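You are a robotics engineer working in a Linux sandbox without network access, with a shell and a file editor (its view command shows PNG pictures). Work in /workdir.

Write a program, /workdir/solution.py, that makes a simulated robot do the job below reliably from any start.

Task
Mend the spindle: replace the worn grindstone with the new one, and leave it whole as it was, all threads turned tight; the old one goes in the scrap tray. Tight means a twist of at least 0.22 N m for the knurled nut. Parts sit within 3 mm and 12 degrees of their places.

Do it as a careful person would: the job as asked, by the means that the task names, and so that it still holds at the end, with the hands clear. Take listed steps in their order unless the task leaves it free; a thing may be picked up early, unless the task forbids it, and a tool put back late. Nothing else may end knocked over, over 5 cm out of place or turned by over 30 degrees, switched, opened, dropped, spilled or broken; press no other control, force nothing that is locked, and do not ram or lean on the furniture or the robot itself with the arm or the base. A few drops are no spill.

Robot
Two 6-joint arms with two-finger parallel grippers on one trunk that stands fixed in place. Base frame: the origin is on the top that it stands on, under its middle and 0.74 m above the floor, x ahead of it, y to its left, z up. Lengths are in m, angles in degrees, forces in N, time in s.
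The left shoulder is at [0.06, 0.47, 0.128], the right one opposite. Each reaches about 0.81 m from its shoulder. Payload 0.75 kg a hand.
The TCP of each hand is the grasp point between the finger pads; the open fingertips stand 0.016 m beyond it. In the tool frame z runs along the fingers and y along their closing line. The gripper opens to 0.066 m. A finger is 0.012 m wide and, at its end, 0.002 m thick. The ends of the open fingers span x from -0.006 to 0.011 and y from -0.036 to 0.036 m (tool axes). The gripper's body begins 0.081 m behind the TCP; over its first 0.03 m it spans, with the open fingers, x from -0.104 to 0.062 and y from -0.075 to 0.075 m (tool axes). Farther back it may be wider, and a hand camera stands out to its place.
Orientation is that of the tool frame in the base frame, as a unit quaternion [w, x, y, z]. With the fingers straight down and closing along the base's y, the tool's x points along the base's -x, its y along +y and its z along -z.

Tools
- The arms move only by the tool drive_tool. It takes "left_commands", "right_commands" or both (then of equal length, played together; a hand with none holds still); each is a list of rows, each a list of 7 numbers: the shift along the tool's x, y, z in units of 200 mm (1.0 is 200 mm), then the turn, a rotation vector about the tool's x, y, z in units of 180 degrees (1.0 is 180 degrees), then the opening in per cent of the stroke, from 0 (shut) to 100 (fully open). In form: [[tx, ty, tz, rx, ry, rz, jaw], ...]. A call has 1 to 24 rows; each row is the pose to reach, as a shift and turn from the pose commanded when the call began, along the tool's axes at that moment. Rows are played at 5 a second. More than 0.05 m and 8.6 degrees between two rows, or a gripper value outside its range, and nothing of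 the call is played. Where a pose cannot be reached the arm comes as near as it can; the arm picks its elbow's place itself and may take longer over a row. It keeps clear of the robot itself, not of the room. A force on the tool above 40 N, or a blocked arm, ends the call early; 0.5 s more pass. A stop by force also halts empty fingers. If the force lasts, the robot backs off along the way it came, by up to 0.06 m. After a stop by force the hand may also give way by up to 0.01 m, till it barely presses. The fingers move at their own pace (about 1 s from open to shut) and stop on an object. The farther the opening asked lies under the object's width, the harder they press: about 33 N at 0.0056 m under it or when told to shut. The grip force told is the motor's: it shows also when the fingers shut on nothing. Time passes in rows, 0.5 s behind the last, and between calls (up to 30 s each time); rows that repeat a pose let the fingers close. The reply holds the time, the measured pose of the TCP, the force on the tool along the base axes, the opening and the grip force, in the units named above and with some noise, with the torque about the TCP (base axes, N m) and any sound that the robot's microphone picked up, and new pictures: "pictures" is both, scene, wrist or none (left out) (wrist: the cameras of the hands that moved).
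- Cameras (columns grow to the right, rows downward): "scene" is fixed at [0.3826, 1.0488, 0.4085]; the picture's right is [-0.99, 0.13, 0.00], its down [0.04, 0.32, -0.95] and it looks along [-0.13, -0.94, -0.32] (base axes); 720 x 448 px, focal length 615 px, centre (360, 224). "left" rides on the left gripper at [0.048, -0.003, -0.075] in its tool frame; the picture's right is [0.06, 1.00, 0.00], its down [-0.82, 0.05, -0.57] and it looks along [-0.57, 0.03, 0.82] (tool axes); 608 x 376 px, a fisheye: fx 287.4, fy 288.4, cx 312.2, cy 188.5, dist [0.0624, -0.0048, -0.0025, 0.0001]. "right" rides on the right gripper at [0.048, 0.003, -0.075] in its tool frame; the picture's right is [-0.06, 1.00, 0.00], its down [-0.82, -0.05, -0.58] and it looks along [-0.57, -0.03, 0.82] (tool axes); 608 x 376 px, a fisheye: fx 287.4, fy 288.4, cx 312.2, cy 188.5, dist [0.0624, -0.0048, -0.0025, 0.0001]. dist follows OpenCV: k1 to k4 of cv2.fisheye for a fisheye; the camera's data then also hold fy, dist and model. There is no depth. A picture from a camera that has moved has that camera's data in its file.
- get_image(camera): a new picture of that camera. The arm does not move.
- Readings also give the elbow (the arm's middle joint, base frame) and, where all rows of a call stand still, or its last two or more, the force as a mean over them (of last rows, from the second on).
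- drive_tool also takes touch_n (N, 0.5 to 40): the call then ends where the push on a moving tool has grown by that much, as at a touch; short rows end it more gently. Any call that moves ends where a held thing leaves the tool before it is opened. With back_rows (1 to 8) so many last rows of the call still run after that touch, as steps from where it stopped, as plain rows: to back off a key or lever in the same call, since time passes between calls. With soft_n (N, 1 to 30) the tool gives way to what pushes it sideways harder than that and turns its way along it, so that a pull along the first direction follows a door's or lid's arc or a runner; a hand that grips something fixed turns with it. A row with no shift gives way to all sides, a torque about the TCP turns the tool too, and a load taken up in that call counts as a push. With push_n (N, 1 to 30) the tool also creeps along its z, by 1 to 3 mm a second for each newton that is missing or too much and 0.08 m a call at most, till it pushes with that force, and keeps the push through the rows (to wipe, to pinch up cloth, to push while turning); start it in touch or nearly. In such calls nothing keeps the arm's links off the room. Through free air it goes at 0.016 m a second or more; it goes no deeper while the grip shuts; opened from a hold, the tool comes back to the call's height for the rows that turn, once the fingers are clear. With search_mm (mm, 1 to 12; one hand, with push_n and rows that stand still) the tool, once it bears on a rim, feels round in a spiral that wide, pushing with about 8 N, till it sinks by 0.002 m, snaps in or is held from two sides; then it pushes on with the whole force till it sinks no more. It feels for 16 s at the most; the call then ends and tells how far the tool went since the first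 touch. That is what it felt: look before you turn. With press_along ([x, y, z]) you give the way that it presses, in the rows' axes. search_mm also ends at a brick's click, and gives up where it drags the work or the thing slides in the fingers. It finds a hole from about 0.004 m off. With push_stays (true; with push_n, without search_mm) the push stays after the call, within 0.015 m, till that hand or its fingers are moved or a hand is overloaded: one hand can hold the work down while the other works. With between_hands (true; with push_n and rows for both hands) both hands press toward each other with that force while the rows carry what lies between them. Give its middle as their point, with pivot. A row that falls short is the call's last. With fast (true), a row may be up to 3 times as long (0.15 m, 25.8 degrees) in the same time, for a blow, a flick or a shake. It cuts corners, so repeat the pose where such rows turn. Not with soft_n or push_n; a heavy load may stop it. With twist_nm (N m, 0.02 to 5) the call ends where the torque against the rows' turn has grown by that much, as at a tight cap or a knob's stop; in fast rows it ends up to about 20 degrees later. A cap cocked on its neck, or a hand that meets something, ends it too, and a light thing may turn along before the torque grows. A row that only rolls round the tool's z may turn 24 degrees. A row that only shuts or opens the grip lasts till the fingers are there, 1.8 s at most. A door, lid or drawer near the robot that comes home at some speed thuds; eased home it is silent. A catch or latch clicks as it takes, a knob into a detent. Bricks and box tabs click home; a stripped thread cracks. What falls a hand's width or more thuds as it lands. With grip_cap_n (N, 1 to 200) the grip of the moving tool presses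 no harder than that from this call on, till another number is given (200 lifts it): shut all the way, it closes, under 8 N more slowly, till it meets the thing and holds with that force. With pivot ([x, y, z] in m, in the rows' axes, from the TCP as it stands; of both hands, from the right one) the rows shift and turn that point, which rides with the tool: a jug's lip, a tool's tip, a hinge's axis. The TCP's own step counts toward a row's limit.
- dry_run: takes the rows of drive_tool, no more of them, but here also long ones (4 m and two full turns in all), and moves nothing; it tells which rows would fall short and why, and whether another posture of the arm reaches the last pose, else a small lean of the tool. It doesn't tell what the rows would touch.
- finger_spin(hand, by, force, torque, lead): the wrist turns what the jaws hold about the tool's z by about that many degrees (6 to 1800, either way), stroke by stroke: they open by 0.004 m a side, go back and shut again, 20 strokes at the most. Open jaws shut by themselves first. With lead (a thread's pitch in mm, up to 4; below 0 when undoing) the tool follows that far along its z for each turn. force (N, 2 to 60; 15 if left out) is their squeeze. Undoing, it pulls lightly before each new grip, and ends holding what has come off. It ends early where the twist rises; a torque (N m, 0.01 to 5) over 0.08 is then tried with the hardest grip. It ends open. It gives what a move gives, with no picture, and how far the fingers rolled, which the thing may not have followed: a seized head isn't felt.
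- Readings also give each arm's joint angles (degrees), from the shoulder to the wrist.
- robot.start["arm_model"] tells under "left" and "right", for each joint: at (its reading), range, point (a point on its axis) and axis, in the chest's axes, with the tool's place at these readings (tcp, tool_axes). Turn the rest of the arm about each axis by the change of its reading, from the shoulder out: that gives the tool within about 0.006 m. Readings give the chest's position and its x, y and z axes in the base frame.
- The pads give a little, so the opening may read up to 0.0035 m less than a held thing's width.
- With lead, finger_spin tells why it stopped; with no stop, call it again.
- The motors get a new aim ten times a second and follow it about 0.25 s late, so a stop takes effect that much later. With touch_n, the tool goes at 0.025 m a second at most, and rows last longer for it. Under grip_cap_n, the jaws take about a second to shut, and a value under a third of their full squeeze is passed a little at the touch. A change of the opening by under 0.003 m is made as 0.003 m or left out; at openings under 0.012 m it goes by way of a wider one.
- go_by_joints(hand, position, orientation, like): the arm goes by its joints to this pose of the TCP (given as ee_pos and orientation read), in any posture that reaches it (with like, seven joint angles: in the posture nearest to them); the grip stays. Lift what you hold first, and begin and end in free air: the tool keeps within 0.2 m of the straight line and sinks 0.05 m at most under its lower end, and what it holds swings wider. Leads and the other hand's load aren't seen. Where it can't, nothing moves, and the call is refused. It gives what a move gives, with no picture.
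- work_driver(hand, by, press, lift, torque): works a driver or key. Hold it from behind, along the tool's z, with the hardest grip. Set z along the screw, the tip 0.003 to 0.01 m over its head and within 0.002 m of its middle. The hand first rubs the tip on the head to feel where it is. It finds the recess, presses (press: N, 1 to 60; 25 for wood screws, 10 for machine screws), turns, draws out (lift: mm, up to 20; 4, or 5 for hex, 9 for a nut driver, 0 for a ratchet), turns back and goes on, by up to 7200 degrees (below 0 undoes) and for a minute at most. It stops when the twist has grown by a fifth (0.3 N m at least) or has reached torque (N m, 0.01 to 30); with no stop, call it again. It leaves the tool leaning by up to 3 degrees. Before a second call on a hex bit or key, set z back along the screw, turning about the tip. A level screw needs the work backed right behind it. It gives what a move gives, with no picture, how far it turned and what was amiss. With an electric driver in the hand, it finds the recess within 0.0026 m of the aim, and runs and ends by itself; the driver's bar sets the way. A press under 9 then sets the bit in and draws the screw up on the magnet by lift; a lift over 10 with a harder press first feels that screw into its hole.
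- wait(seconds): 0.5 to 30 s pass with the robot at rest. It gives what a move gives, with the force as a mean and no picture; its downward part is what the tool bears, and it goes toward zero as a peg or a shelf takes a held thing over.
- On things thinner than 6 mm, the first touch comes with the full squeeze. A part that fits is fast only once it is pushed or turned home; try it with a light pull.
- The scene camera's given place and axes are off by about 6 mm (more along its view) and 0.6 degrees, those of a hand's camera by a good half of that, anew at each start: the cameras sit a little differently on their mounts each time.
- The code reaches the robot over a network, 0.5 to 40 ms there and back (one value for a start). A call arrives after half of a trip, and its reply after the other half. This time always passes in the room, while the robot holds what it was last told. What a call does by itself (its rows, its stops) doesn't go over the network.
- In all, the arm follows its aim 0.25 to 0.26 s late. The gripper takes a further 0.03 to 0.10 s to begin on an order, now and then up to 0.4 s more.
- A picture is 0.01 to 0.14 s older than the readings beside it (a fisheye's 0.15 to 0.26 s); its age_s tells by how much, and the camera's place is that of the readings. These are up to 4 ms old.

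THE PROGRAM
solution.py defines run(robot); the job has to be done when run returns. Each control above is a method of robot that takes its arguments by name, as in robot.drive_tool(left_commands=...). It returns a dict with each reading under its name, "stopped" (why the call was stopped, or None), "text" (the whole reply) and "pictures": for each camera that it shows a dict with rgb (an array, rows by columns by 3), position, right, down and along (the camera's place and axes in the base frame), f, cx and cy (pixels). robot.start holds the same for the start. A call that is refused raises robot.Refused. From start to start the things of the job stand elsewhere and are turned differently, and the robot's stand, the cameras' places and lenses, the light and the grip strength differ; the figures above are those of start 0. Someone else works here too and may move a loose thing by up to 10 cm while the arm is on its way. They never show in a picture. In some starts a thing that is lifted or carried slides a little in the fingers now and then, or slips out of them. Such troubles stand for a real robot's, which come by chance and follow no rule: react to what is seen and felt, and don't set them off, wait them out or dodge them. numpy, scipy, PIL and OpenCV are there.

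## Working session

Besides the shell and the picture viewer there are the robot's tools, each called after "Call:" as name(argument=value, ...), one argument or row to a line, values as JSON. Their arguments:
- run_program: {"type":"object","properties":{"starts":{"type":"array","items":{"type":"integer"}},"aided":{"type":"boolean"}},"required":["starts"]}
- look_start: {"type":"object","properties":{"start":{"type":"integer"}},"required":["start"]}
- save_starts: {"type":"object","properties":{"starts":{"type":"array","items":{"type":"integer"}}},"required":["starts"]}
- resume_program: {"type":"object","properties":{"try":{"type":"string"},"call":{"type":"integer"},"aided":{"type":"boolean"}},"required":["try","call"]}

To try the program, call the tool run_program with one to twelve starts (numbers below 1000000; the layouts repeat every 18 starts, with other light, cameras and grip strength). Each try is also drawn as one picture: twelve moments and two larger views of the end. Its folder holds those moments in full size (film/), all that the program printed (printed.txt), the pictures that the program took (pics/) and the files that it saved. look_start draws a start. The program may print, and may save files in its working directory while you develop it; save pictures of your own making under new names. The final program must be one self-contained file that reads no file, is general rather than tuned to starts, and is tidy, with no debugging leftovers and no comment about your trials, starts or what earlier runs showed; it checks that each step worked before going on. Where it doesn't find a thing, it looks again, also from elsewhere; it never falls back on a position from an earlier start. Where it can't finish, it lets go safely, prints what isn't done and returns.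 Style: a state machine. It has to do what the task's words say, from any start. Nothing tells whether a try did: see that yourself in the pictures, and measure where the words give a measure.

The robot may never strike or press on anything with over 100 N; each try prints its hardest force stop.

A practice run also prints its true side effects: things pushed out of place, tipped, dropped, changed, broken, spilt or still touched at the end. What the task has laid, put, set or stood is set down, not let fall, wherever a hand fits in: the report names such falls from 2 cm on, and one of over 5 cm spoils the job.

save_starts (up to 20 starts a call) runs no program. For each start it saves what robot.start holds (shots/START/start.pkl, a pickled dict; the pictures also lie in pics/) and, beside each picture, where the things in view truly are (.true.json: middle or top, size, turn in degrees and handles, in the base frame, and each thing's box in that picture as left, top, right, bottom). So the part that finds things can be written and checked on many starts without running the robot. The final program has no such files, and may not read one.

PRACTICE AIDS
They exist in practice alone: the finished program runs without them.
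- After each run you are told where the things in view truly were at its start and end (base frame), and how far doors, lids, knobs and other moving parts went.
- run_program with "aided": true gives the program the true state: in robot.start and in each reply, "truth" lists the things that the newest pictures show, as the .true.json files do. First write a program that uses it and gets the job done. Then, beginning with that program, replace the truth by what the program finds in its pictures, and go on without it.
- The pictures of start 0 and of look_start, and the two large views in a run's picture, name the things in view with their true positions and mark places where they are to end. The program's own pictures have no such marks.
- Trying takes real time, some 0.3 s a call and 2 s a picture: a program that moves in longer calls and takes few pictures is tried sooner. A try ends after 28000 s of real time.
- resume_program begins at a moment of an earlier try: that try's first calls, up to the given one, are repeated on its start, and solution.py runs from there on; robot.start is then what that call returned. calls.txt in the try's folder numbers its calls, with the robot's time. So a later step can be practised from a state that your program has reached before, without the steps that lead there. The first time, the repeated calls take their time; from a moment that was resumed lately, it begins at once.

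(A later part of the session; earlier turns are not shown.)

```bash
cd /workdir; cat dev/src/d_arm.py dev/src/e_room.py
```

```text
# ---------------------------------------------------------------------------------------- arm

ROW_TURN = 8.0                  # the most that a plain row may turn
SWING_INWARD = 76.7             # farther toward the middle, the arm would meet the trunk
ELBOW_RANGE = (12, 140)         # short of the stretched arm, and of the hand meeting the shoulder
SNUG = 0.15                     # N m: more twist than friction alone gives
PLAY = np.radians([0.3, 0.7, 0.75, 0.25, 0.4, 0.15])    # lost motion where a joint reverses


class Arm:
    """One arm.  Its poses are true ones: the readings corrected by the learnt joint offsets."""

    def __init__(self, robot, side):
        self.robot, self.side, self.reading = robot, side, robot.start
        self.sign = 1 if side == 'left' else -1
        model = robot.start['arm_model'][side]
        self.shoulder = np.add(robot.start['chest position'], model['point'][1])
        self.limits = np.radians(np.delete(model['range'], 2, axis=0))
        self.limits[0] = np.sort(self.sign * np.radians([-SWING_INWARD, 100]))
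        self.limits[2] = ELBOW_BEND + np.radians(ELBOW_RANGE)
        self.rest_pose = hand_pose([0.3, 0.42 * self.sign, 0.325], 0, 0)
        self.given_mount = inverse(self.read_pose()) @ camera_pose(robot.start['pictures'][side])
        self.mount = self.given_mount
        self.tint = camera_tint(robot.start['pictures'][side])
        self.offsets = np.zeros(6)
        self.aim = self.read_joints()
        self.slack = np.zeros(6)    # where each joint's aim stands within its play
        self.opening = FULL_OPENING
        self.load = None            # the part in the hand
        self.hold = np.eye(4)       # and its pose in the tool frame

    def read(self, name):
        return self.reading[f'{self.side}_{name}']

    def read_pose(self):
        w, x, y, z = self.read('orientation')
        return frame(Rotation.from_quat([x, y, z, w]).as_matrix(), np.array(self.read('ee_pos')))

    def read_joints(self):
        return joints_of(self.shoulder, self.read_pose())

    def pose(self):
        return pose_of(self.shoulder, self.read_joints() + self.offsets)

    def height(self):
        return self.pose()[2, 3]

    def load_pose(self):
        return self.pose() @ self.hold

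    def joints_for(self, pose):
        return joints_of(self.shoulder, pose) - self.offsets

    def leeway(self, q):
        """Degrees to the nearest joint limit."""
        return np.degrees(np.minimum(q - self.limits[:, 0], self.limits[:, 1] - q).min(axis=-1))

    def drive(self, aims, **options):
        """Play a row for each set of joint aims.  Returns whether a twist or a hole ended it."""
        poses = pose_of(self.shoulder, np.asarray(aims))
        while len(poses):
            base = inverse(pose_of(self.shoulder, self.aim))
            steps = np.array([step_of(base @ pose) for pose in poses[:24]])
            steps = steps[np.cumsum(np.linalg.norm(steps[:, :3], axis=1) > 2.8) == 0]
            rows = np.c_[steps[:, 3:] / 0.2, steps[:, :3] / np.pi,
                         np.full(len(steps), 100 * self.opening / FULL_OPENING)]
            options[f'{self.side}_commands'] = rows.tolist()
            self.reading = self.robot.drive_tool(**options)
            end, poses = poses[len(steps) - 1], poses[len(steps):]
            stop, miss = self.reading['stopped'], np.linalg.norm((self.read_pose() - end)[:3, 3])
            if not stop and 'out of reach' in self.reading['text'] and miss > 0.025:
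                stop = 'out of reach'
            if stop:
                self.aim, self.slack = self.read_joints(), np.zeros(6)
                if 'torque grew' in stop or 'it sank' in stop:
                    return True
                raise Setback(f'the {self.side} arm did not get there: {stop}')
            self.aim = joints_of(self.shoulder, end)
        return False

    def follow(self, path, pace=0.035, turn=ROW_TURN, rest=0, **options):
        """Make the joints read as a path says, by `pace` metres and `turn` degrees a row.

        The aims lead by as much as the joints trail now, and take up the play at reversals."""
        trail, corners = self.aim - self.slack - self.read_joints(), [self.aim]
        for q, change in zip(path, np.diff(np.vstack([self.read_joints(), path]), axis=0)):
            moves = abs(change) > np.radians(0.08)
            self.slack = np.where(moves, np.sign(change) * PLAY / 2, self.slack)
            corners.append(q + trail + self.slack)
        fine = np.linspace(corners[:-1], corners[1:], 12, axis=1).reshape(-1, 6)
        poses = pose_of(self.shoulder, fine)
        shifts = np.linalg.norm(np.diff(poses[:, :3, 3], axis=0), axis=1)
        turns = angle_between(poses[:-1], poses[1:])
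        time = np.r_[0, np.cumsum(np.maximum(shifts / pace, turns / turn) + 1e-9)]
        moments = np.linspace(0, time[-1], int(np.ceil(time[-1])) + 1)[1:]
        rows = np.array([np.interp(moments, time, joint) for joint in fine.T]).T
        if turn > ROW_TURN:
            options['fast'] = True
        return self.drive(np.r_[rows, np.tile(rows[-1], (rest, 1))], **options)

    def move(self, rise, degrees=0.0, axis=np.zeros(3), **options):
        """Raise the tool, and turn it about the vertical through the point `axis`."""
        count = int(max(abs(rise) / 0.01, abs(degrees) / 8)) + 1
        share = np.arange(1, count + 1) / count
        change = upright(axis + np.outer(share, rise * UP), share * degrees) @ upright(-axis)
        path = self.joints_for(change @ self.pose())
        if self.leeway(path).min() < min(0, self.leeway(self.read_joints()) - 0.5):
            raise Setback(f'the {self.side} arm is at the end of its reach')
        return self.follow(path, **options)

    def steer(self, pose):
        """One step toward a pose nearby."""
        self.follow([0.2 * self.read_joints() + 0.8 * self.joints_for(pose)], pace=0.01)

    def settle(self, pose):
        """Come down to a pose from just above it, till the tool is well centred there."""
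        for attempt in range(5):
            for height in (0.01, 0.004, -0.001):
                self.steer(raised(pose, height))
            if distance(self.pose()[:3, 3], pose[:3, 3]) < 0.0007 + 0.0002 * attempt:
                return

    def push(self):
        """The upward force on the tool."""
        return self.read('wrist_force')[2]

    def sink(self, pose, depth):
        """One step down, staying over a pose."""
        self.steer(raised(pose, self.height() - pose[2, 3] - depth))

    def lower(self, pose, push=5.0):
        """Go on down to a pose in short steps.  Returns whether something holds the tool up.

        That shows as a rise of the force by about `push`, or by less if the step falls short."""
        forces = [1.5]
        for _ in range(60):
            height, aim = self.height(), self.aim
            step = min(height - pose[2, 3] + 0.0005, 0.005)
            if step < 0.0017:
                break
            self.sink(pose, step)
            share = np.clip((height - self.height()) / (0.8 * step), 0, 1)
            if self.push() - max(np.median(forces), 1) > push * (0.6 + share):
                self.drive([aim + share * (self.aim - aim)])
                return True
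            forces.append(self.push())
        return False

    def feel_for_hole(self):
        """Rub the load round on what holds it up.  Returns whether it sank in."""
        height, down = self.height(), -self.read_pose()[2, :3]
        self.drive([self.aim] * 2, push_n=7, search_mm=3, press_along=down.tolist())
        return height - self.height() > 0.003

    def press(self, pose, force):
        """Press down at a pose and ease off again.  Returns whether a snap was heard."""
        aim, slack, snapped = self.aim, self.slack, False
        for _ in range(25):
            self.sink(pose, 0.0025 if self.push() < force - 10 else 0.0017)
            snapped = 'snap' in str(self.reading.get('heard'))
            if snapped or self.push() > force:
                break
        self.drive([aim])
        self.slack = slack
        return snapped

    def drag(self, way):
        """Draw the load along the table in a light grip, so that it swivels over its rim."""
        shifts = np.outer([0, 0.028], way * [1, 1, 0]) - np.outer([0.007, 0.011], UP)
        self.follow(self.joints_for(upright(shifts) @ self.pose()), pace=0.005, grip_cap_n=10)
        self.drive([self.aim], grip_cap_n=200)

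    def wring(self, torque):
        """Roll the wrist on till a torque is met or the fingers slip.  Returns the most it met."""
        roll, twists = np.radians([0, 0, 0, 0, 0, 1.2]), [0]
        while max(twists) < torque and len(twists) < 26 and np.sum(np.greater(twists, SNUG)) < 6:
            self.drive([self.aim + roll])
            twists.append(-np.dot(self.read('ft_torque'), self.read_pose()[:3, 2]))
        self.drive([self.aim - roll])
        return max(twists)

    def comes_up(self, pull):
        """Pull lightly at what the fingers grip, and ease off again if it stays."""
        aim, slack, height = self.aim, self.slack, self.height()
        for _ in range(5):
            self.move(0.003)
            if self.height() - height > 0.0035:
                return True
            if -self.push() > pull:
                break
        self.drive([aim])
        self.slack = slack
        return False

    def set_fingers(self, opening):
        self.opening = opening
        self.drive([self.aim] * 2)

    def grips(self, part):
        return self.opening == 0 and any(-0.006 < self.read('width') - 2 * radius < 0.0025
                                         for radius, _, _ in part.tiers)

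    def place_photo(self, photo):
        photo.pose = pose_of(self.shoulder, photo.joints + self.offsets) @ self.mount
        return photo

    def photo_of(self, picture):
        photo = Photo(picture, self.mount, self.tint)
        mask_fingers(photo, self.read('width'))
        photo.joints = joints_of(self.shoulder, camera_pose(picture) @ inverse(self.given_mount))
        return self.place_photo(photo)

    def picture(self):
        return self.robot.get_image(camera=self.side)['pictures'][self.side]

    def photo(self):
        return self.photo_of(self.picture())

    def fit_mount(self, pictures):
        """Find how the camera sits on the hand from the outline of the open fingers."""
        brightest = np.max([picture['rgb'] for picture in pictures], axis=0)
        photo = Photo(dict(pictures[0], rgb=brightest), self.given_mount)
        fit = align(photo, finger_outline(), np.eye(4), spread(0.25, 0.003), 28, pieces=2)
        if fit.quality() < 0.7:
            raise Setback(f'the {self.side} camera does not show the fingertips')
        self.mount = inverse(fit.pose) @ self.given_mount


class Calibration:
    """Kalman filter for the arms' joint offsets and the spindle's pose, fed with its pictures."""

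    def __init__(self, arms, guard):
        self.arms, self.guard = arms, guard
        self.state = np.zeros(15)
        self.cov = np.diag(np.r_[np.radians([0.8, 0.8, 1, 2, 2, 3.5] * 2), 0.04, 0.04, 0.2] ** 2)
        self.last_joints = {}

    def spindle(self, state=None):
        x, y, yaw = (self.state if state is None else state)[12:]
        return upright([x, y, 0], np.degrees(yaw))

    def learn(self, arm, photo, near):
        """Take in a photo that may show the guarded spindle near a point.  Returns if it did."""
        guesses = part_guesses(arm.place_photo(photo), self.guard, near, 0.09, 1)
        if not guesses or guesses[0][0] < 0.15:
            return False
        guess = plate_guess(photo, guesses[0][1][:3, 3] * [1, 1, 0])
        if not self.last_joints:
            self.state[12:] = *guess[:2, 3], np.radians(heading(guess[:3, 0]))
        own = 6 * self.arms.index(arm) + np.arange(6)
        cov = self.cov.copy()
        moved = np.linalg.norm(photo.joints - self.last_joints.get(arm, photo.joints))
        cov[own, own] += np.radians(0.02 + 0.15 * moved) ** 2

        def seen(state):
            camera = pose_of(arm.shoulder, photo.joints + state[own]) @ arm.mount
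            return inverse(camera) @ self.spindle(state)

        slope = np.array([step_of(inverse(seen(self.state)) @ seen(self.state + d)) / 1e-5
                          for d in 1e-5 * np.eye(15)]).T
        prior = slope @ cov @ slope.T + spread(0.05, 0.0002)
        pose = self.spindle()
        start = min((step_of(inverse(pose) @ guess @ upright(np.zeros(3), yaw))
                     for yaw in (0, 180)), key=np.linalg.norm)
        outline = spindle_outline(photo, pose @ nudge(start), self.guard)
        fit = align(photo, outline, pose, prior, search=10, start=start)
        if fit.quality() < 0.55 or fit.match.sum() < 80:
            return False
        gain = cov @ slope.T @ np.linalg.inv(prior)
        self.state = self.state + gain @ fit.step
        self.cov = cov - gain @ (prior - fit.cov) @ gain.T
        self.last_joints[arm] = photo.joints
        for k, each in enumerate(self.arms):
            each.offsets = self.state[6 * k:6 * k + 6]
        return True


# --------------------------------------------------------------------------------------- room

LINK_RADIUS = 0.035
STOREY = 0.01                       # the step in which heights of ways are tried
BERTH = 0.028                       # the gap that is kept on the way
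CLEAR_HEIGHT = SHAFT_TOP + 0.021    # of a carried part's foot over the spindle


@dataclass
class Block:
    """An obstacle: an upright box with rounded corners, or a wedge with its ridge along x."""
    pose: np.ndarray
    radius: float
    top: float
    half: tuple = (0, 0)
    ridge: float = None         # where the wedge is highest, along y

    def gap(self, x, y, z):
        (cos, sin, _), (x0, y0, z0) = self.pose[:3, 0].tolist(), self.pose[:3, 3].tolist()
        x, y, z = x - x0, y - y0, z - z0
        wide, deep = x, y
        if any(self.half):
            x, y = cos * x + sin * y, cos * y - sin * x
            wide, deep = np.maximum(abs(x) - self.half[0], 0), np.maximum(abs(y) - self.half[1], 0)
        gap = np.maximum(np.sqrt(wide * wide + deep * deep) - self.radius, z - self.top)
        for side in (-1, 1) if self.ridge else ():
            run, rise = self.half[1] - side * self.ridge, self.top
            beyond = (side * rise * (y - self.ridge) + run * (z - rise)) / np.hypot(run, rise)
            gap = np.maximum(gap, beyond - self.radius)
        return gap

    def hull(self, margin):
        rings = [circle(self.radius + margin, z, 12, corner)[:, :3]
                 for corner in CORNERS * self.half for z in (0, min(self.top, 0.2))]
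        return apply(self.pose, np.vstack(rings))


def part_blocks(part):
    if not part.tumbled:
        return [Block(part.pose, radius, top) for radius, _, top in part.tiers]
    level = upright(part.middle * [1, 1, 0], heading(part.tumble[:3, 2]))
    points = apply(inverse(level) @ part.tumble, part.hull())
    return [Block(level, 0, points[:, 2].max(), abs(points[:, :2]).max(axis=0))]


def hand_spheres(opening):
    """Middles (in the tool frame) and radii of spheres that cover the hand, the wrist last."""
    fingers = [(PAD_MIDDLE, side * (opening / 2 + out), z, radius) for side in (-1, 1)
               for out, z, radius in ((0.002, 0.01, 0.006), (0.007, -0.008, 0.01),
                                      (0.012, -0.03, 0.017), (0.018, -0.06, 0.026))]
    body = [(x, y, -0.101, 0.022) for x in (-0.085, -0.02, 0.045) for y in (-0.056, 0, 0.056)]
    back = [(x, y, -0.15, 0.04) for x in (-0.065, 0.035) for y in (-0.035, 0.035)]
    hand = np.array(fingers + body + back + [(0.06, 0, -0.085, 0.028), (0, 0, -WRIST_TO_TCP, 0.05)])
    return hand[:, :3], hand[:, 3]


def arm_spheres(arm, q, opening):
    """Middles and radii of spheres that cover the hand and the arm."""
    middles, radii = hand_spheres(opening)
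    middles = apply(pose_of(arm.shoulder, q), middles)
    wrist, elbow = middles[..., -1:, :], elbow_of(arm.shoulder, q)[..., None, :]
    links = (elbow + np.c_[[0, 0.25, 0.5, 0.75]] * (wrist - elbow),
             elbow + np.c_[[0.2, 0.4]] * (arm.shoulder - elbow))
    return np.concatenate([middles, *links], axis=-2), np.r_[radii, [LINK_RADIUS] * 6]


def releases(part, hold):
    """Poses over the origin in which a part that is held askew can be let go, and their costs.

    It is to fall on its foot from there, or else to rest on its rim or head for another grip."""
    leans = wrapped(lean_of(inverse(hold)) + np.arange(0, 360, 2.5))
    leans = leans[abs(leans) < 84]
    poses = hand_pose(np.zeros(3), 0, leans) @ hold
    poses = part.grounded(upright(-poses[:, :3, 3] - part.height / 2 * poses[:, :3, 2]) @ poses)
    middles, radii = hand_spheres(part.opening)
    spare = (apply(poses @ inverse(hold), middles)[..., 2] - radii)[:, radii > 0.02].min(axis=1)
    tilt = tilt_of(poses)
    costs = np.where(tilt < part.topple, 3 * (tilt / part.topple) ** 2, np.inf)
    for rest, cost in ((90, 6), (180, 25)) if part.flat else ():
        costs = np.minimum(costs, cost + ((tilt - rest) / 4) ** 2)
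    return poses, np.where(spare > 0.004, costs + (leans / 45) ** 2, np.inf)


class Room:
    """What is known to stand on the table, and how the arms keep clear of it.

    Till the leaflet's place is known, all below the height `ground` counts as taken."""

    def __init__(self, arms, parts):
        self.arms, self.parts = arms, parts
        self.spindle = self.tray = self.leaflet = None
        self.spots = np.zeros((0, 3))       # on bare table
        self.ground = min(LEAFLET_TOP - 0.01, *(arm.height() - 0.025 for arm in arms))
        self.stand = [Block(np.eye(4), 0.05, 1.0)]      # the trunk and the arms' bases
        for arm in arms:
            base = upright(arm.shoulder * [1, 1, 0])
            self.stand += [Block(base, 0.1, 0.02), Block(base, 0.075, 0.18)]

    def stack(self):
        return [part for part in self.parts if part.place == 'spindle']

    def seat(self, part):
        return self.spindle[:3, 3] + part.seat * UP

    def place_leaflet(self, pose):
        ridge, self.ground = LEAFLET_TOP / LEAFLET_SLOPE - LEAFLET_HALF[1], 0
        if pose is not None:
            self.leaflet = Block(pose, 0, LEAFLET_TOP, LEAFLET_HALF, ridge)

    def blocks(self, ignoring=()):
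        blocks = list(self.stand)
        if self.spindle is not None:
            blocks += [Block(self.spindle, 0, PLATE_TOP - 0.003, PLATE_HALF),
                       Block(self.spindle, COLUMN_RADIUS, COLUMN_TOP),
                       Block(self.spindle, 0.008, SHAFT_TOP),
                       Block(self.spindle @ upright([*REST_MIDDLE, 0]), 0, REST_TOP, REST_HALF)]
        if self.tray is not None and 'tray' not in ignoring:
            blocks.append(Block(self.tray, 0, TRAY_RIM, TRAY_HALF))
        if self.leaflet is not None:
            blocks.append(self.leaflet)
        for part in self.parts:
            if part.place not in ('hand', 'lost') and part not in ignoring:
                blocks += part_blocks(part)
        return blocks

    def gaps(self, points, ignoring=()):
        x, y, z = np.moveaxis(points, -1, 0).astype(np.float32, order='C')
        return np.min([block.gap(x, y, z) for block in self.blocks(ignoring)], axis=0)

    def arm_gaps(self, arm, q, opening, ignoring=()):
        middles, radii = arm_spheres(arm, q + arm.offsets, opening)
        lost = [max(part.height, part.width) for part in self.parts if part.place == 'lost']
        ground = np.where(radii == LINK_RADIUS, 0, max([self.ground] + lost))
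        over_ground = middles[..., 2] + 0.005 - ground
        return np.minimum(self.gaps(middles, ignoring), over_ground) - radii, radii

    def cost(self, arm, poses, opening=FULL_OPENING, ignoring=()):
        """How awkward tool poses are; infinite where the arm cannot take them."""
        q = arm.joints_for(poses)
        leeway, cost = arm.leeway(q), np.full(poses.shape[:-2], np.inf)
        within = leeway > 1.4
        gaps, radii = self.arm_gaps(arm, q[within], opening, ignoring)
        cramped = (np.maximum(1 - gaps / np.minimum(2 * radii, 0.04), 0) ** 2).sum(axis=-1)
        cost[within] = np.where(gaps.min(axis=-1) > 0, cramped, np.inf)
        return cost + np.maximum(1 - leeway / 6, 0) ** 2 + 0.3 * (q[..., 5] / np.pi) ** 2

    def beneath(self, part, foot):
        """A part, and the things that the fingers have to come near to hold it at a place."""
        things = [part]
        if distance(foot, self.spindle[:3, 3]) < 0.02:
            things += self.stack()
        if distance(foot, self.tray[:3, 3]) < TRAY_HALF[1]:
            things.append('tray')
        return things

    def handling_cost(self, arm, part, poses, foot):
        """The cost of holding a part that stands at `foot`, and of lifting it from there."""
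        ignoring, lean = self.beneath(part, foot), lean_of(poses)
        return ((lean / np.where(lean < 0, 12, 22)) ** 2
                + self.cost(arm, poses, part.opening, ignoring)
                + self.cost(arm, raised(poses, CLEAR_HEIGHT - foot[2]), part.width, ignoring))

    def righting_cost(self, arm, part, grips, opening):
        """The cost of grips on a part that has tumbled, and of standing it up afterward."""
        ignoring = self.beneath(part, part.middle)
        later = [releases(part, inverse(grip) @ part.pose)[1].min() for grip in grips[:, 0]]
        sloping, lean = np.degrees(np.arcsin(grips[..., 2, 1])), lean_of(grips)
        return (np.c_[later] + (sloping / 10) ** 2 + np.where(lean < 43, (lean / 45) ** 2, np.inf)
                + self.cost(arm, grips, opening, ignoring) + 4 * (opening < FULL_OPENING)
                + self.cost(arm, part.approach(grips), FULL_OPENING, ignoring))

    def clearance(self, arm, q):
        """The least gap that the arm and its load keep, for each set of joint angles."""
        gap = self.arm_gaps(arm, q, arm.read('width'))[0].min(axis=-1)
        if arm.load:
            points = apply(pose_of(arm.shoulder, q + arm.offsets) @ arm.hold, arm.load.hull())
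            gap = np.minimum(gap, np.minimum(self.gaps(points), points[..., 2]).min(axis=-1))
        return gap

    def kept_low(self, arm, across, first, last):
        """A way across, sunk as far as there is room, from `first` to `last` storeys below it."""
        drops = STOREY * np.arange(max(first, last) + 1)
        q = arm.joints_for(raised(pose_of(arm.shoulder, across + arm.offsets), -drops[:, None]))
        free = (self.clearance(arm, q[1:]) > BERTH) & (arm.leeway(q[1:]) > 1)
        depth = np.r_[first, np.cumprod(free, axis=0).sum(axis=0)[1:-1], last]
        levels = np.r_[first, np.minimum(depth[:-1], depth[1:]), last]
        return np.vstack([q[np.linspace(a, b, abs(b - a) + 1, dtype=int), k]
                          for k, (a, b) in enumerate(zip(levels, levels[1:]))])

    def travel(self, arm, pose):
        """Take an arm up as far as needed, across, and down to a pose.  A load is kept low.

        Where the arm cannot rise enough at the ends, the shoulder arches the way across."""
        columns, routes, enough = [], [], 0.018 if arm.load else BERTH
        for end in (arm.pose(), pose):
            q = arm.joints_for(raised(end, np.arange(0, 0.4, STOREY)))
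            leeway = arm.leeway(q)
            columns.append((end[2, 3], q[np.cumsum(leeway < min(0.8, leeway[0] - 0.1)) == 0]))
        for arch, level in product((0, 0.2, 0.45), np.arange(0, 0.42, STOREY)):
            up, down = (q[:1 + max(0, round((level - z) / STOREY))] for z, q in columns)
            across = np.linspace(up[-1], down[-1], 40)
            across[:, 1] -= arch * np.sin(np.linspace(0, np.pi, 40))
            gap = self.clearance(arm, across).min()
            routes.append((min(gap, enough) - 0.02 * (level + arch), gap, up, across, down))
            if gap > enough:
                break
        _, gap, up, across, down = max(routes, key=lambda route: route[0])
        if gap < 0.004:
            raise Setback(f'the {arm.side} arm finds no free way')
        if arm.load:
            arm.follow(self.kept_low(arm, across, len(up) - 1, len(down) - 1), pace=0.022, rest=2)
            return
        if len(up) > 1:
            arm.follow(up[1:], pace=0.02)
        arm.follow(np.r_[across[1:], down[::-1]], rest=2)
```

```bash
cd /workdir; cat dev/src/c_things.py
```

```text
# ------------------------------------------------------------------- the things and their looks

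FINGERTIP = 0.016               # beyond the TCP
PAD_MIDDLE = 0.0025             # along the tool's x
FINGER_HALF = 0.005
FULL_OPENING = 0.066
YAWS, LEANS = np.arange(-180, 180, 10), np.arange(-20, 41, 5)   # of the hand
STANDING = 10                   # up to this tilt a part counts as upright
CORNERS = np.array([[-1, -1], [1, -1], [1, 1], [-1, 1]])
PLATE_HALF, PLATE_TOP = np.array([0.0788, 0.0636]), 0.012
SCREW_PLACE = np.array([0.0664, 0.0513])
REST_MIDDLE, REST_HALF, REST_TOP = np.array([0, -0.0465]), np.array([0.0132, 0.0115]), 0.063
COLUMN_RADIUS, COLUMN_TOP = 0.027, 0.061    # the stone lies on it
SHAFT_RADIUS, SHAFT_TOP = 0.006, 0.1115
GUARD_GAP = 59                  # half the angle of its open side
TRAY_HALF, TRAY_RIM, TRAY_FLOOR = np.array([0.065, 0.055]), 0.022, 0.004
LEAFLET_HALF, LEAFLET_TOP, LEAFLET_SLOPE = np.array([0.21, 0.0965]), 0.265, 2.0


@dataclass(eq=False)
class Part:
    """A round part of the spindle.  Its own frame has the origin in the middle of its foot."""
    name: str
    tiers: tuple                # radius, bottom and top of its cylinders, from the foot up
    rings: tuple                # radius and height of the circles that show from above,
    steps: tuple                # of those that show only on the near side,
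    under: tuple                # and of those that show from other sides
    colour: tuple               # colour of its top, and the radius and height at which it shows
    surfaces: tuple             # what tells its tiers from the table however it lies
    bite: float                 # how far the fingertips go below its top
    opening: float              # of the fingers, before they shut on it
    seat: float                 # height of its foot on the spindle
    tilts: tuple                # at which it may come to rest after a fall
    topple: float = 50.0        # from a smaller tilt it falls back on its foot
    faintest: float = 0.22      # the least score of its rings in a photo
    place: str = 'spindle'      # or 'table', 'hand', 'tray', 'lost'
    foot: np.ndarray = field(default_factory=lambda: np.zeros(3))
    yaw: float = 0.0            # the guard is open toward its -y
    tumble: np.ndarray = None   # its whole pose, where it does not stand upright
    home: np.ndarray = None     # the pose in which it, or the worn stone, sat on the spindle
    stance: np.ndarray = None   # and the pose of the hand that held it there
    relays: int = 0             # how often it was set down for a new grip
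    tried: tuple = ()           # the grips with which taking it has failed

    @property
    def radius(self):
        return max(self.tiers)[0]

    @property
    def height(self):
        return self.tiers[-1][2]

    @property
    def width(self):
        return 2 * self.tiers[-1][0]

    @property
    def tight_opening(self):
        """The least opening with which the fingers go round it however it lies."""
        return min((2 * self.radius if self.flat else self.width) + 0.012, FULL_OPENING)

    @property
    def flat(self):
        return self.height < self.radius

    @property
    def tumbled(self):
        return self.tumble is not None

    @property
    def pose(self):
        return self.tumble if self.tumbled else upright(self.foot, self.yaw)

    @property
    def middle(self):
        return apply(self.pose, [self.height / 2 * UP])[0]

    @property
    def relay_cost(self):
        """What it costs to set it down for a new grip, against the awkwardness of poses."""
        return 8.0 * (1 + 2 * self.relays)

    def put(self, pose):
        """Note the pose in which it has been found or left."""
        self.foot, self.yaw = pose[:3, 3], heading(pose[:3, 0])
        self.tumble = pose if tilt_of(pose) > STANDING else None

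    def outline(self, circles=()):
        circles += self.rings + self.steps
        return np.vstack([circle(radius, z, 16 + int(1500 * radius)) for radius, z in circles])

    def edges(self, eye):
        """All of its outline that shows from a point of its own frame."""
        edges = [self.outline(self.under)]
        for radius, bottom, top in self.tiers:
            cosine = radius / distance(eye, [0, 0])
            for side in (-1, 1) if cosine < 0.7 else ():
                angle = np.radians(heading(eye)) + side * np.arccos(cosine)
                x, y = radius * np.cos(angle), radius * np.sin(angle)
                edges.append(segment([x, y, bottom], [x, y, top], int((top - bottom) / 0.003) + 1))
        return unhidden(np.vstack(edges), eye, self.tiers)

    def hull(self):
        """Points on the rims of its cylinders."""
        return np.vstack([circle(r, z, 16)[:, :3] for r, *ends in self.tiers for z in ends])

    def grounded(self, poses):
        """Poses raised or lowered till it touches the table."""
        return raised(poses, -apply(poses, self.hull())[..., 2].min(axis=-1))

    def rests(self, point, tilt, step):
        """Poses in which it rests at a tilt over a point, for headings `step` degrees apart."""
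        poses = tipped(np.zeros(3), np.arange(0, 360, step if tilt % 180 else 360), tilt)
        return upright(point) @ self.grounded(poses @ upright(-self.height / 2 * UP))

    def grip(self, foot, yaw, lean, bite=None):
        """The tool pose in which the middle of the pads meets it, where it stands upright."""
        tilt = np.radians(lean)
        depth = ((bite or self.bite) - FINGER_HALF * abs(np.sin(tilt))) / 2
        beyond = depth / np.maximum(np.cos(tilt), 0.5)
        pad = np.multiply.outer(FINGERTIP - beyond, UP) + [PAD_MIDDLE, 0, 0]
        return hand_pose(foot + np.multiply.outer(self.height - depth, UP), yaw, lean, pad)

    def over(self, grip):
        """The tool pose from which the fingers come straight down to a grip."""
        return raised(grip, 0.025 if self.tumbled else self.bite + 0.006)

    def approach(self, grip):
        """The tool pose from which it is first seen on the way to a grip."""
        if self.tumbled:
            return self.over(grip) @ upright(-0.04 * UP)
        return raised(self.over(grip), 0.04)

    def tumbled_grips(self):
        """Tool poses for taking it by its higher end, indexed [lean, yaw]."""
        leans = np.c_[span(90 if self.flat else 80, 5)]
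        if tilt_of(self.pose) < 105:
            return self.pose @ self.grip(np.zeros(3), YAWS, leans)
        over = tipped(self.height * UP, 0, 180)
        return self.pose @ over @ self.grip(np.zeros(3), YAWS, leans, self.height - 0.003)


def spindle_parts():
    """The stack from the bottom up, and the new stone."""
    circles = (0.029, 0.0201, 0.0067)
    stone = dict(tiers=((0.029, 0, 0.025),), rings=tuple((r, 0.025) for r in circles), steps=(),
                 under=tuple((r, 0) for r in circles), bite=0.018, opening=FULL_OPENING,
                 seat=COLUMN_TOP, tilts=(0, 20, 45, 65, 90))
    return (Part('worn stone', colour=None, surfaces=('speckled',), faintest=0.12, **stone),
            Part('flange', tiers=((0.02, 0, 0.0047), (0.0135, 0.0047, 0.014)),
                 rings=((0.02, 0.0045), (0.0135, 0.0133), (0.0066, 0.014)),
                 steps=((0.0135, 0.0057),), under=((0.02, 0), (0.0066, 0)), colour=None,
                 surfaces=(), bite=0.007, opening=0.036, seat=0.086,
                 tilts=(0, 25, 50, 130, 155, 180), topple=60),
            Part('nut', tiers=((0.012, 0, 0.0035), (0.0167, 0.0035, 0.014)),
                 rings=((0.0167, 0.014), (0.0063, 0.014)), steps=(),
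                 under=((0.0167, 0.0035), (0.012, 0.0035), (0.012, 0), (0.0063, 0)),
                 colour=('yellow', 0.012, 0.014), surfaces=('yellow', 'yellow'), bite=0.01,
                 opening=0.048, seat=0.1, tilts=(0, 25, 50, 90, 130, 155, 180)),
            Part('guard', tiers=((0.038, 0, 0.112), (0.013, 0.112, 0.135)),
                 rings=((0.0385, 0.1112), (0.013, 0.1336)), steps=((0.013, 0.1172),),
                 under=((0.038, 0),), colour=('red', 0.028, 0.115), surfaces=('red', 'black'),
                 bite=0.0145, opening=0.048, seat=PLATE_TOP, tilts=(0, 25, 50, 68, 80, 90),
                 topple=8),
            Part('new stone', colour=('blue', 0.015, 0.025), surfaces=('pink',), place='lost',
                 **stone))


def finger_corners(width, side):
    """Corners of a finger's end in the tool frame, from its back round the tip to its pad."""
    y = width / 2 + 0.0003
    return np.array([[0.013, y + 0.008, -0.005], [0.0081, y + 0.0016, FINGERTIP],
                     [0.0081, y, FINGERTIP], [-0.002, y, FINGERTIP],
                     [-0.0055, y, -0.005]]) * [1, side, 1]


def finger_outline():
    edges = []
    for side in (-1, 1):
        corners = finger_corners(FULL_OPENING, side)[::side]
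        for a, b in (corners[0:2], corners[3:5], corners[1:3] if side < 0 else corners[2:4]):
            edges.append(segment(a + (b - a) / 10, b - (b - a) / 10, 14, contrast=1))
    return np.vstack(edges)


def mask_fingers(photo, width):
    """Mark the fingers in a photo whose pose is given in the tool frame."""
    height, breadth = photo.free.shape
    for side in (-1, 1):
        corners = finger_corners(width, side)
        corners[[0, 4]] += 2 * (corners[[0, 4]] - corners[[1, 3]])
        edge = photo.pixels(corners)
        border = 0 if side < 0 else breadth
        shape = np.int32(np.r_[edge, [[edge[4, 0], height], [border, height],
                                      [border, min(edge[0, 1], edge[1, 1] + 15)]]])
        cv2.fillPoly(photo.free, [shape], 0)
        cv2.polylines(photo.free, [shape], True, 0, 7)


def mask_part(photo, part, pose):
    shape = cv2.convexHull(np.int32(photo.pixels(apply(pose, part.hull()))))
    cv2.fillPoly(photo.free, [shape], 0)
    cv2.polylines(photo.free, [shape], True, 0, 15)


def unhidden(outline, eye, tiers):
    """The points of an outline that no cylinder (radius, bottom, top) on its axis hides."""
    points = outline[:, :3]
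    sight = eye - points
    nearest = -(points * sight)[:, :2].sum(axis=1) / (sight[:, :2] ** 2).sum(axis=1)
    hidden, own = np.zeros(len(points), bool), distance(points, [0, 0])
    for radius, bottom, top in tiers:
        levels = np.c_[[bottom + 0.0015, top - 0.0015]]
        enter, leave = np.sort((levels - points[:, 2]) / sight[:, 2], axis=0)
        share = np.clip(nearest, np.maximum(enter, 0), leave)
        passing = distance(points + share[:, None] * sight, [0, 0])
        hidden |= (leave > 0) & (passing < np.clip(own - 1e-5, radius - 1e-5, radius + 0.001))
    return outline[~hidden]


def ring_map(photo, points, cell, radii):
    """How well circles of these radii round each point of a level grid lie on edges."""
    pixels = photo.pixels(points)
    across, down = slopes(blur(sample(photo.rgb, pixels), 0.9))
    floor = (2 * photo.grain) ** 2
    weight = photo.shows(pixels) / ((across ** 2 + down ** 2).sum(axis=2) + floor)
    directions = ((across + 1j * down) ** 2).sum(axis=2) * weight
    maps = []
    for radius in radii:
        x, y, _ = np.moveaxis(grid(*[span(radius + 3 * cell, cell)] * 2), -1, 0)
        band = np.exp(-0.5 * ((np.hypot(x, y) - radius) / max(0.7 * cell, 0.02 * radius)) ** 2)
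        kernel = np.complex64(band / band.sum() * np.exp(-2j * np.arctan2(y, x)))
        maps.append(fftconvolve(directions, kernel, 'same').real)
    return maps


def shows_colour(photo, part, poses):
    """Share of the visible top that has the part's colour, or none if the part has none."""
    name, radius, height = part.colour or (None, 0.8 * part.rings[1][0], part.height)
    pixels = photo.pixels(apply(poses, circle(radius, height, 16)[:, :3]))
    rgb, shown = sample(photo.rgb, pixels), photo.shows(pixels)
    if name:
        share = colour_share(rgb, name)
    else:
        share = np.min([1 - colour_share(rgb, other) for other in ('red', 'blue')], axis=0)
    return (share * shown).sum(axis=-1) / np.maximum(shown.sum(axis=-1), 8)


def part_guesses(photo, part, near, reach, count=4):
    """Likely poses of a part that stands at the height of `near`, the best first."""
    cell = np.clip(photo.pixel_size(near + part.height * UP), 0.0006, 0.0014)
    offsets = span(reach + part.radius, cell)
    feet = grid(offsets, offsets) + near
    maps = []
    for height in {z for _, z in part.rings}:
        maps += ring_map(photo, feet + height * UP, cell, [r for r, z in part.rings if z == height])
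    score = np.exp(np.log(np.maximum(maps, 0.03)).mean(axis=0)).astype(np.float32)
    peaks = (score == cv2.dilate(score, np.ones((9, 9)))) & (score > 0.07)
    peaks &= distance(feet, near) <= reach
    if not peaks.any():
        return []
    poses = upright(feet[peaks])
    score = score[peaks] * shows_colour(photo, part, poses)
    return [(score[k], poses[k]) for k in np.argsort(-score)[:count] if score[k] > 0.05]


def fit_part(photo, part, pose, cov, search=0):
    """Refine the pose of a part, with `cov` for its top.  Returns it and a quality up to 1."""
    shaft = ((SHAFT_RADIUS, 0, SHAFT_TOP - pose[2, 3]),) if part.place == 'spindle' else ()
    outline = unhidden(part.outline(), photo.eye(pose), part.tiers + shaft)
    outline[:, 2] -= part.height
    top = upright(part.height * UP)
    fit = align(photo, outline, pose @ top, cov, search)
    pose = fit.pose @ inverse(top)
    radii = np.linalg.norm(outline[:, :2], axis=1)
    weakest = min(fit.quality(np.isclose(radii, radius)) for radius, _ in part.rings)
    colour = min(1, 2 * shows_colour(photo, part, pose[None])[0])
    return pose, colour * min(1, 2 * fit.shown.mean()) * (2 * fit.quality() + weakest) / 3


def surface_map(photo, surface):
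    """1 where a photo shows a kind of surface, -1 where not, and 0 where it shows nothing."""
    grey = photo.rgb.mean(axis=2)
    if surface == 'speckled':
        high, low = (morphed(grey, way, 9) for way in (cv2.MORPH_CLOSE, cv2.MORPH_OPEN))
        share = np.clip(((high - low) / (high + 10) - 0.08) / 0.12, 0, 1) * photo.free
    elif surface == 'black':
        share = np.clip((0.6 - grey / np.median(grey)) / 0.15, 0, 1)
        share -= colour_share(photo.rgb, 'red') * (share - 0.5)
    else:
        colours = ('pink', 'blue') if surface == 'pink' else (surface,)
        share = np.max([colour_share(blur(photo.rgb, 1.2), colour) for colour in colours], axis=0)
    share = morphed(morphed(share, cv2.MORPH_CLOSE, 9), cv2.MORPH_OPEN, 7)
    return (2 * share - 1) * photo.free


def covering(photo, part, pose, point, cell, windows):
    """Shift a pose till its silhouette covers most of maps of the level round a point.

    There is a map for each of the part's tiers.  Returns the cover and the pose."""
    eye, size, play = photo.pose[:3, 3], len(windows[0]), 14
    sight = apply(pose, part.hull()) - eye
    shadow = eye + sight * (point - eye)[2] / sight[:, 2:]
    corners = np.int32(np.round((shadow - shadow.mean(axis=0))[:, :2] / cell)) + size // 2 - play
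    cover = 0
    for window, rims in zip(windows, np.split(corners, len(part.tiers))):
        shape = np.zeros((size - 2 * play,) * 2, np.float32)
        cv2.fillConvexPoly(shape, cv2.convexHull(rims), 1)
        cover = cover + cv2.matchTemplate(window, shape, cv2.TM_CCORR)
    _, best, _, (x, y) = cv2.minMaxLoc(cover)
    shift = point - shadow.mean(axis=0) + cell * np.array([x - play, y - play, 0])
    return best, upright(shift) @ pose


def patch_guesses(photo, part, near, reach):
    """Poses in which a part would cover a patch of its surface, at each of its likely tilts."""
    size = np.cbrt(part.radius ** 2 * part.height)
    cell, half = size / 16, int(28 + 12 * part.height / size)
    points = grid(*[span(reach + half * cell, cell)] * 2, 0.7 * part.radius) + near
    maps = [sample(surface_map(photo, surface), photo.pixels(points), cv2.BORDER_CONSTANT)
            for surface in part.surfaces]
    patches = blur(np.maximum(maps[0], 0), 10) - blur(np.maximum(maps[0], 0), 24)
    patches[distance(points, near) > reach] = 0
    peaks = np.argwhere((patches == cv2.dilate(patches, np.ones((25, 25)))) & (patches > 0.15))
    for y, x in sorted(peaks.tolist(), key=lambda peak: -patches[tuple(peak)])[:3]:
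        windows = [cv2.getRectSubPix(each, (2 * half + 1,) * 2, (x, y)) for each in maps]
        for tilt in part.tilts:
            rests = part.rests(points[y, x] - 0.7 * part.radius * UP, tilt, 10)
            found = [covering(photo, part, pose, points[y, x], cell, windows) for pose in rests]
            covers = np.array([cover for cover, _ in found])
            turns = (np.arange(len(found)) - covers.argmax()) / len(found)
            for k in {covers.argmax(), np.argmax(covers * (np.cos(2 * np.pi * turns) < 0))}:
                if covers[k] > 100:
                    yield found[k][1]


def fit_lying(photos, part, pose, cov, search=8):
    """Refine any pose of a part in some photos.  Returns it, a quality, and a weight of proof."""
    middle, fits = upright(part.height / 2 * UP), []
    for photo in photos * 2:
        outline = part.edges(photo.eye(pose))
        if not len(outline):
            return pose, 0, -np.inf
        outline[:, 2] -= part.height / 2
        fits.append(align(photo, outline, pose @ middle, cov, search))
        pose = fits[-1].pose @ inverse(middle)
        if len(photos) > 1:
            cov = fits[-1].cov + spread([1.5, 1.5, 0.1], 0.003)
    match, shown = (np.concatenate(values) for values in
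                    zip(*[(fit.match, fit.shown) for fit in fits[len(photos):]]))
    quality = match.sum() / max(shown.sum(), 0.7 * len(shown))
    return pose, quality, match.sum() - 0.4 * shown.sum()


def find_lying(photos, part, near, reach):
    """Fits of a part that may lie any way up at the height of `near`, the best first."""
    tilts = [tilt for tilt in part.tilts if tilt == 0 or (part.flat and abs(tilt - 90) > 35)]
    guesses = []
    for photo in photos:
        for _, pose in part_guesses(photo, part, near, reach, 2):
            guesses += [rest for tilt in tilts for rest in part.rests(pose[:3, 3], tilt, 90)]
        if part.surfaces:
            guesses += patch_guesses(photo, part, near, reach)
    fits = [fit_lying(photos, part, pose, spread([7, 7, 0.1], 0.005)) for pose in guesses]
    return sorted(fits, key=lambda fit: -fit[2])


def guard_fit(photo, guard, foot, yaws):
    """For each yaw: how well the guard's open side then agrees with the red of its wall."""
    wall = np.array([circle(guard.radius, z, 240)[:, :3] for z in (0.012, 0.024, 0.036)])
    sight = photo.pose[:2, 3] - foot[:2] - wall[0, :, :2]
    facing = (sight * wall[0, :, :2]).sum(axis=1) / np.linalg.norm(sight, axis=1) / guard.radius
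    pixels = photo.pixels(wall + foot)
    red = (2 * sample(colour_share(photo.rgb, 'red'), pixels) - 1) * photo.shows(pixels)
    is_open = abs(wrapped(heading(wall[0]) - np.c_[yaws] + 90)) < GUARD_GAP
    return np.where(is_open, -0.5, 0.5) @ (red.mean(axis=0) * np.maximum(facing - 0.2, 0))


def sides(corners, count):
    """The outlines of a polygon's sides, short of its corners."""
    ends = zip(corners, np.roll(corners, -1, axis=0))
    return [segment(a + (b - a) / 16, b - (b - a) / 16, count) for a, b in ends]


def spindle_outline(photo, pose, guard):
    """What a camera sees of the edges of the spindle's plate and its guard."""
    eye = photo.eye(pose)
    edges = [circle(0.0045, 0.0135, 12, screw, contrast=1) for screw in SCREW_PLACE * CORNERS]
    edges += [side for side in sides(np.c_[PLATE_HALF * CORNERS, np.full(4, PLATE_TOP)], 24)
              if np.cross(side[0, 3:6], eye - side[0, :3])[2] > -0.0035]
    edges.append(guard.outline() + [0, 0, guard.seat, 0, 0, 0, 0])
    return unhidden(np.vstack(edges), eye, np.add(guard.tiers, [0, 0, guard.seat]))


def plate_guess(photo, axis):
    """The pose of the plate, but for half a turn, from the place of its axis."""
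    cell = 0.0015
    offsets = span(0.125, cell)
    pixels = photo.pixels(grid(offsets, offsets, PLATE_TOP) + axis)
    shown = photo.shows(pixels)
    grey = np.log(sample(photo.rgb, pixels).mean(axis=2) + 20)
    spots = np.clip(blur(grey, 5) - blur(grey, 1.5), 0, 0.4) * shown
    edges = [blur(np.tanh(abs(slope) * 30) * shown, 1) for slope in slopes(blur(grey, 1))]
    shifts = grid(span(0.012, cell), span(0.012, cell)).reshape(-1, 3)
    screws, corners = (np.c_[half * CORNERS, np.zeros(4)] for half in (SCREW_PLACE, PLATE_HALF))
    rim = np.vstack(sides(corners, 12))
    best = (-1, None)
    for yaw in range(0, 180, 2):
        poses = upright(shifts, yaw)
        at_screws, at_rim = (apply(poses, p[:, :3])[..., :2] / cell + len(offsets) // 2
                             for p in (screws, rim))
        way = abs(rim[:, 3:6] @ poses[0, :3, :3].T)
        on_edge = sample(edges[0], at_rim) * way[:, 1] + sample(edges[1], at_rim) * way[:, 0]
        score = sample(spots, at_screws).sum(axis=1) + on_edge.mean(axis=1)
        if score.max() > best[0]:
            best = score.max(), upright(axis + shifts[score.argmax()], yaw)
    return best[1]


def find_tray(photo, near, reach):
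    """The tray's pose, and the share of it that was seen."""
    cell = 0.002 + reach / 150
    offsets = span(reach + 0.09, cell)
    points = grid(offsets + near[0], offsets + near[1], TRAY_RIM - 0.004)
    pixels = photo.pixels(points)
    yellow = sample(colour_share(photo.rgb, 'yellow'), pixels)
    evidence = (2 * yellow - 1) * photo.shows(pixels)
    patch = grid(span(0.09, cell), span(0.09, cell))
    aside = 0.1 * distance(points, near) + (distance(points, near) > reach)
    best = (None, -1)
    for yaw in range(0, 180, 6):
        inside = (abs(patch @ about(2, np.radians(yaw)))[..., :2] < TRAY_HALF).all(axis=2)
        score = fftconvolve(evidence, np.float32(inside / inside.sum()), 'same')
        k = np.unravel_index(np.argmax(score - aside), score.shape)
        if score[k] > best[1]:
            best = upright(points[k] * [1, 1, 0], yaw), score[k]
    return best


def print_map(photo, known):
    """1 where a photo shows print on bright paper, -1 where not, 0 over the known things."""
    shown = photo.free.copy()
    for points in known:
        cv2.fillPoly(shown, [cv2.convexHull(np.int32(photo.pixels(points)))], 0)
    grey = photo.rgb.mean(axis=2)
    bright = 0.6 * np.percentile(grey[shown > 0], 75)
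    ink = False
    for size, contrast in ((13, 0.07), (95, 0.3)):
        paper = np.float32(morphed(np.uint8(grey * shown), cv2.MORPH_CLOSE, size))
        ink |= (paper - grey > contrast * paper + 2 * photo.grain) & (paper > bright)
    filled = morphed(morphed(np.uint8(ink * shown), cv2.MORPH_CLOSE, 45), cv2.MORPH_OPEN, 9)
    return blur((2.0 * filled - 1) * shown, 2)


def find_leaflet(photos, spindle, known):
    """The pose of the leaflet's stand, which faces the spindle; None where none is near."""
    (half, depth), top = LEAFLET_HALF, LEAFLET_TOP
    x, z, _ = grid(np.linspace(0.015 - half, half - 0.015, 13),
                   np.linspace(0.012, top - 0.012, 8)).reshape(-1, 3).T
    face = np.c_[x, z / LEAFLET_SLOPE - depth, z]
    around = np.r_[face[:13] - [0, 0.015, 0.012], face[::13] - [0.025, 0, 0],
                   face[12::13] + [0.025, 0, 0]]
    points = np.r_[face, around]
    weights = np.r_[np.ones(len(face)), -np.ones(len(around))] / len(face)
    maps = [print_map(photo, known) for photo in photos]

    def scores(poses):
        total, placed = np.zeros(len(poses)), apply(poses, points)
        for photo, printed in zip(photos, maps):
            eye = photo.eye(poses) - face.mean(axis=0)
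            facing = np.clip(eye @ [0, -LEAFLET_SLOPE, 1] / np.linalg.norm(eye, axis=1), 0, 1)
            seen = sample(printed, photo.pixels(placed), cv2.BORDER_CONSTANT)
            total += facing * (seen @ weights)
        return total

    places = grid(span(0.6, 0.025), span(0.6, 0.025)).reshape(-1, 3)
    places = places[abs(distance(places, [0, 0]) - 0.38) < 0.22]
    poses = np.vstack([upright(places + spindle, heading(places) - 90 + turn)
                       for turn in span(48, 12)])
    for step in (0.012, 0.005):
        best = poses[np.argmax(scores(poses))]
        shifts = grid(span(3 * step, step), span(3 * step, step)).reshape(-1, 3)
        poses = best @ np.vstack([upright(shifts, turn) for turn in span(900 * step, 300 * step)])
    score = scores(poses)
    return poses[np.argmax(score)] if score.max() > 0.3 else None


def bare_table(photos, spindle, points):
    """Which points of a grid some photo shows to be plain table top, like that at the spindle."""
    bare = np.zeros(points.shape[:2], bool)
    for photo in photos:
        pixels = photo.pixels(points)
        shade = np.log(blur(sample(photo.rgb, pixels), 0.8) + 10)
        plain = photo.shows(pixels) & (np.hypot(*slopes(shade)).max(axis=2) < 0.035)
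        plain &= distance(points, photo.pose[:3, 3]) < 1.5 * photo.pose[2, 3]
        near = plain & (abs(distance(points, spindle) - 0.14) < 0.04)
        if near.sum() > 100:
            change = shade - np.median(shade[near], axis=0)
            alike = (np.ptp(change, axis=2) < 0.05) & (abs(change.mean(axis=2)) < 0.3)
            bare |= plain & alike
    return bare
```

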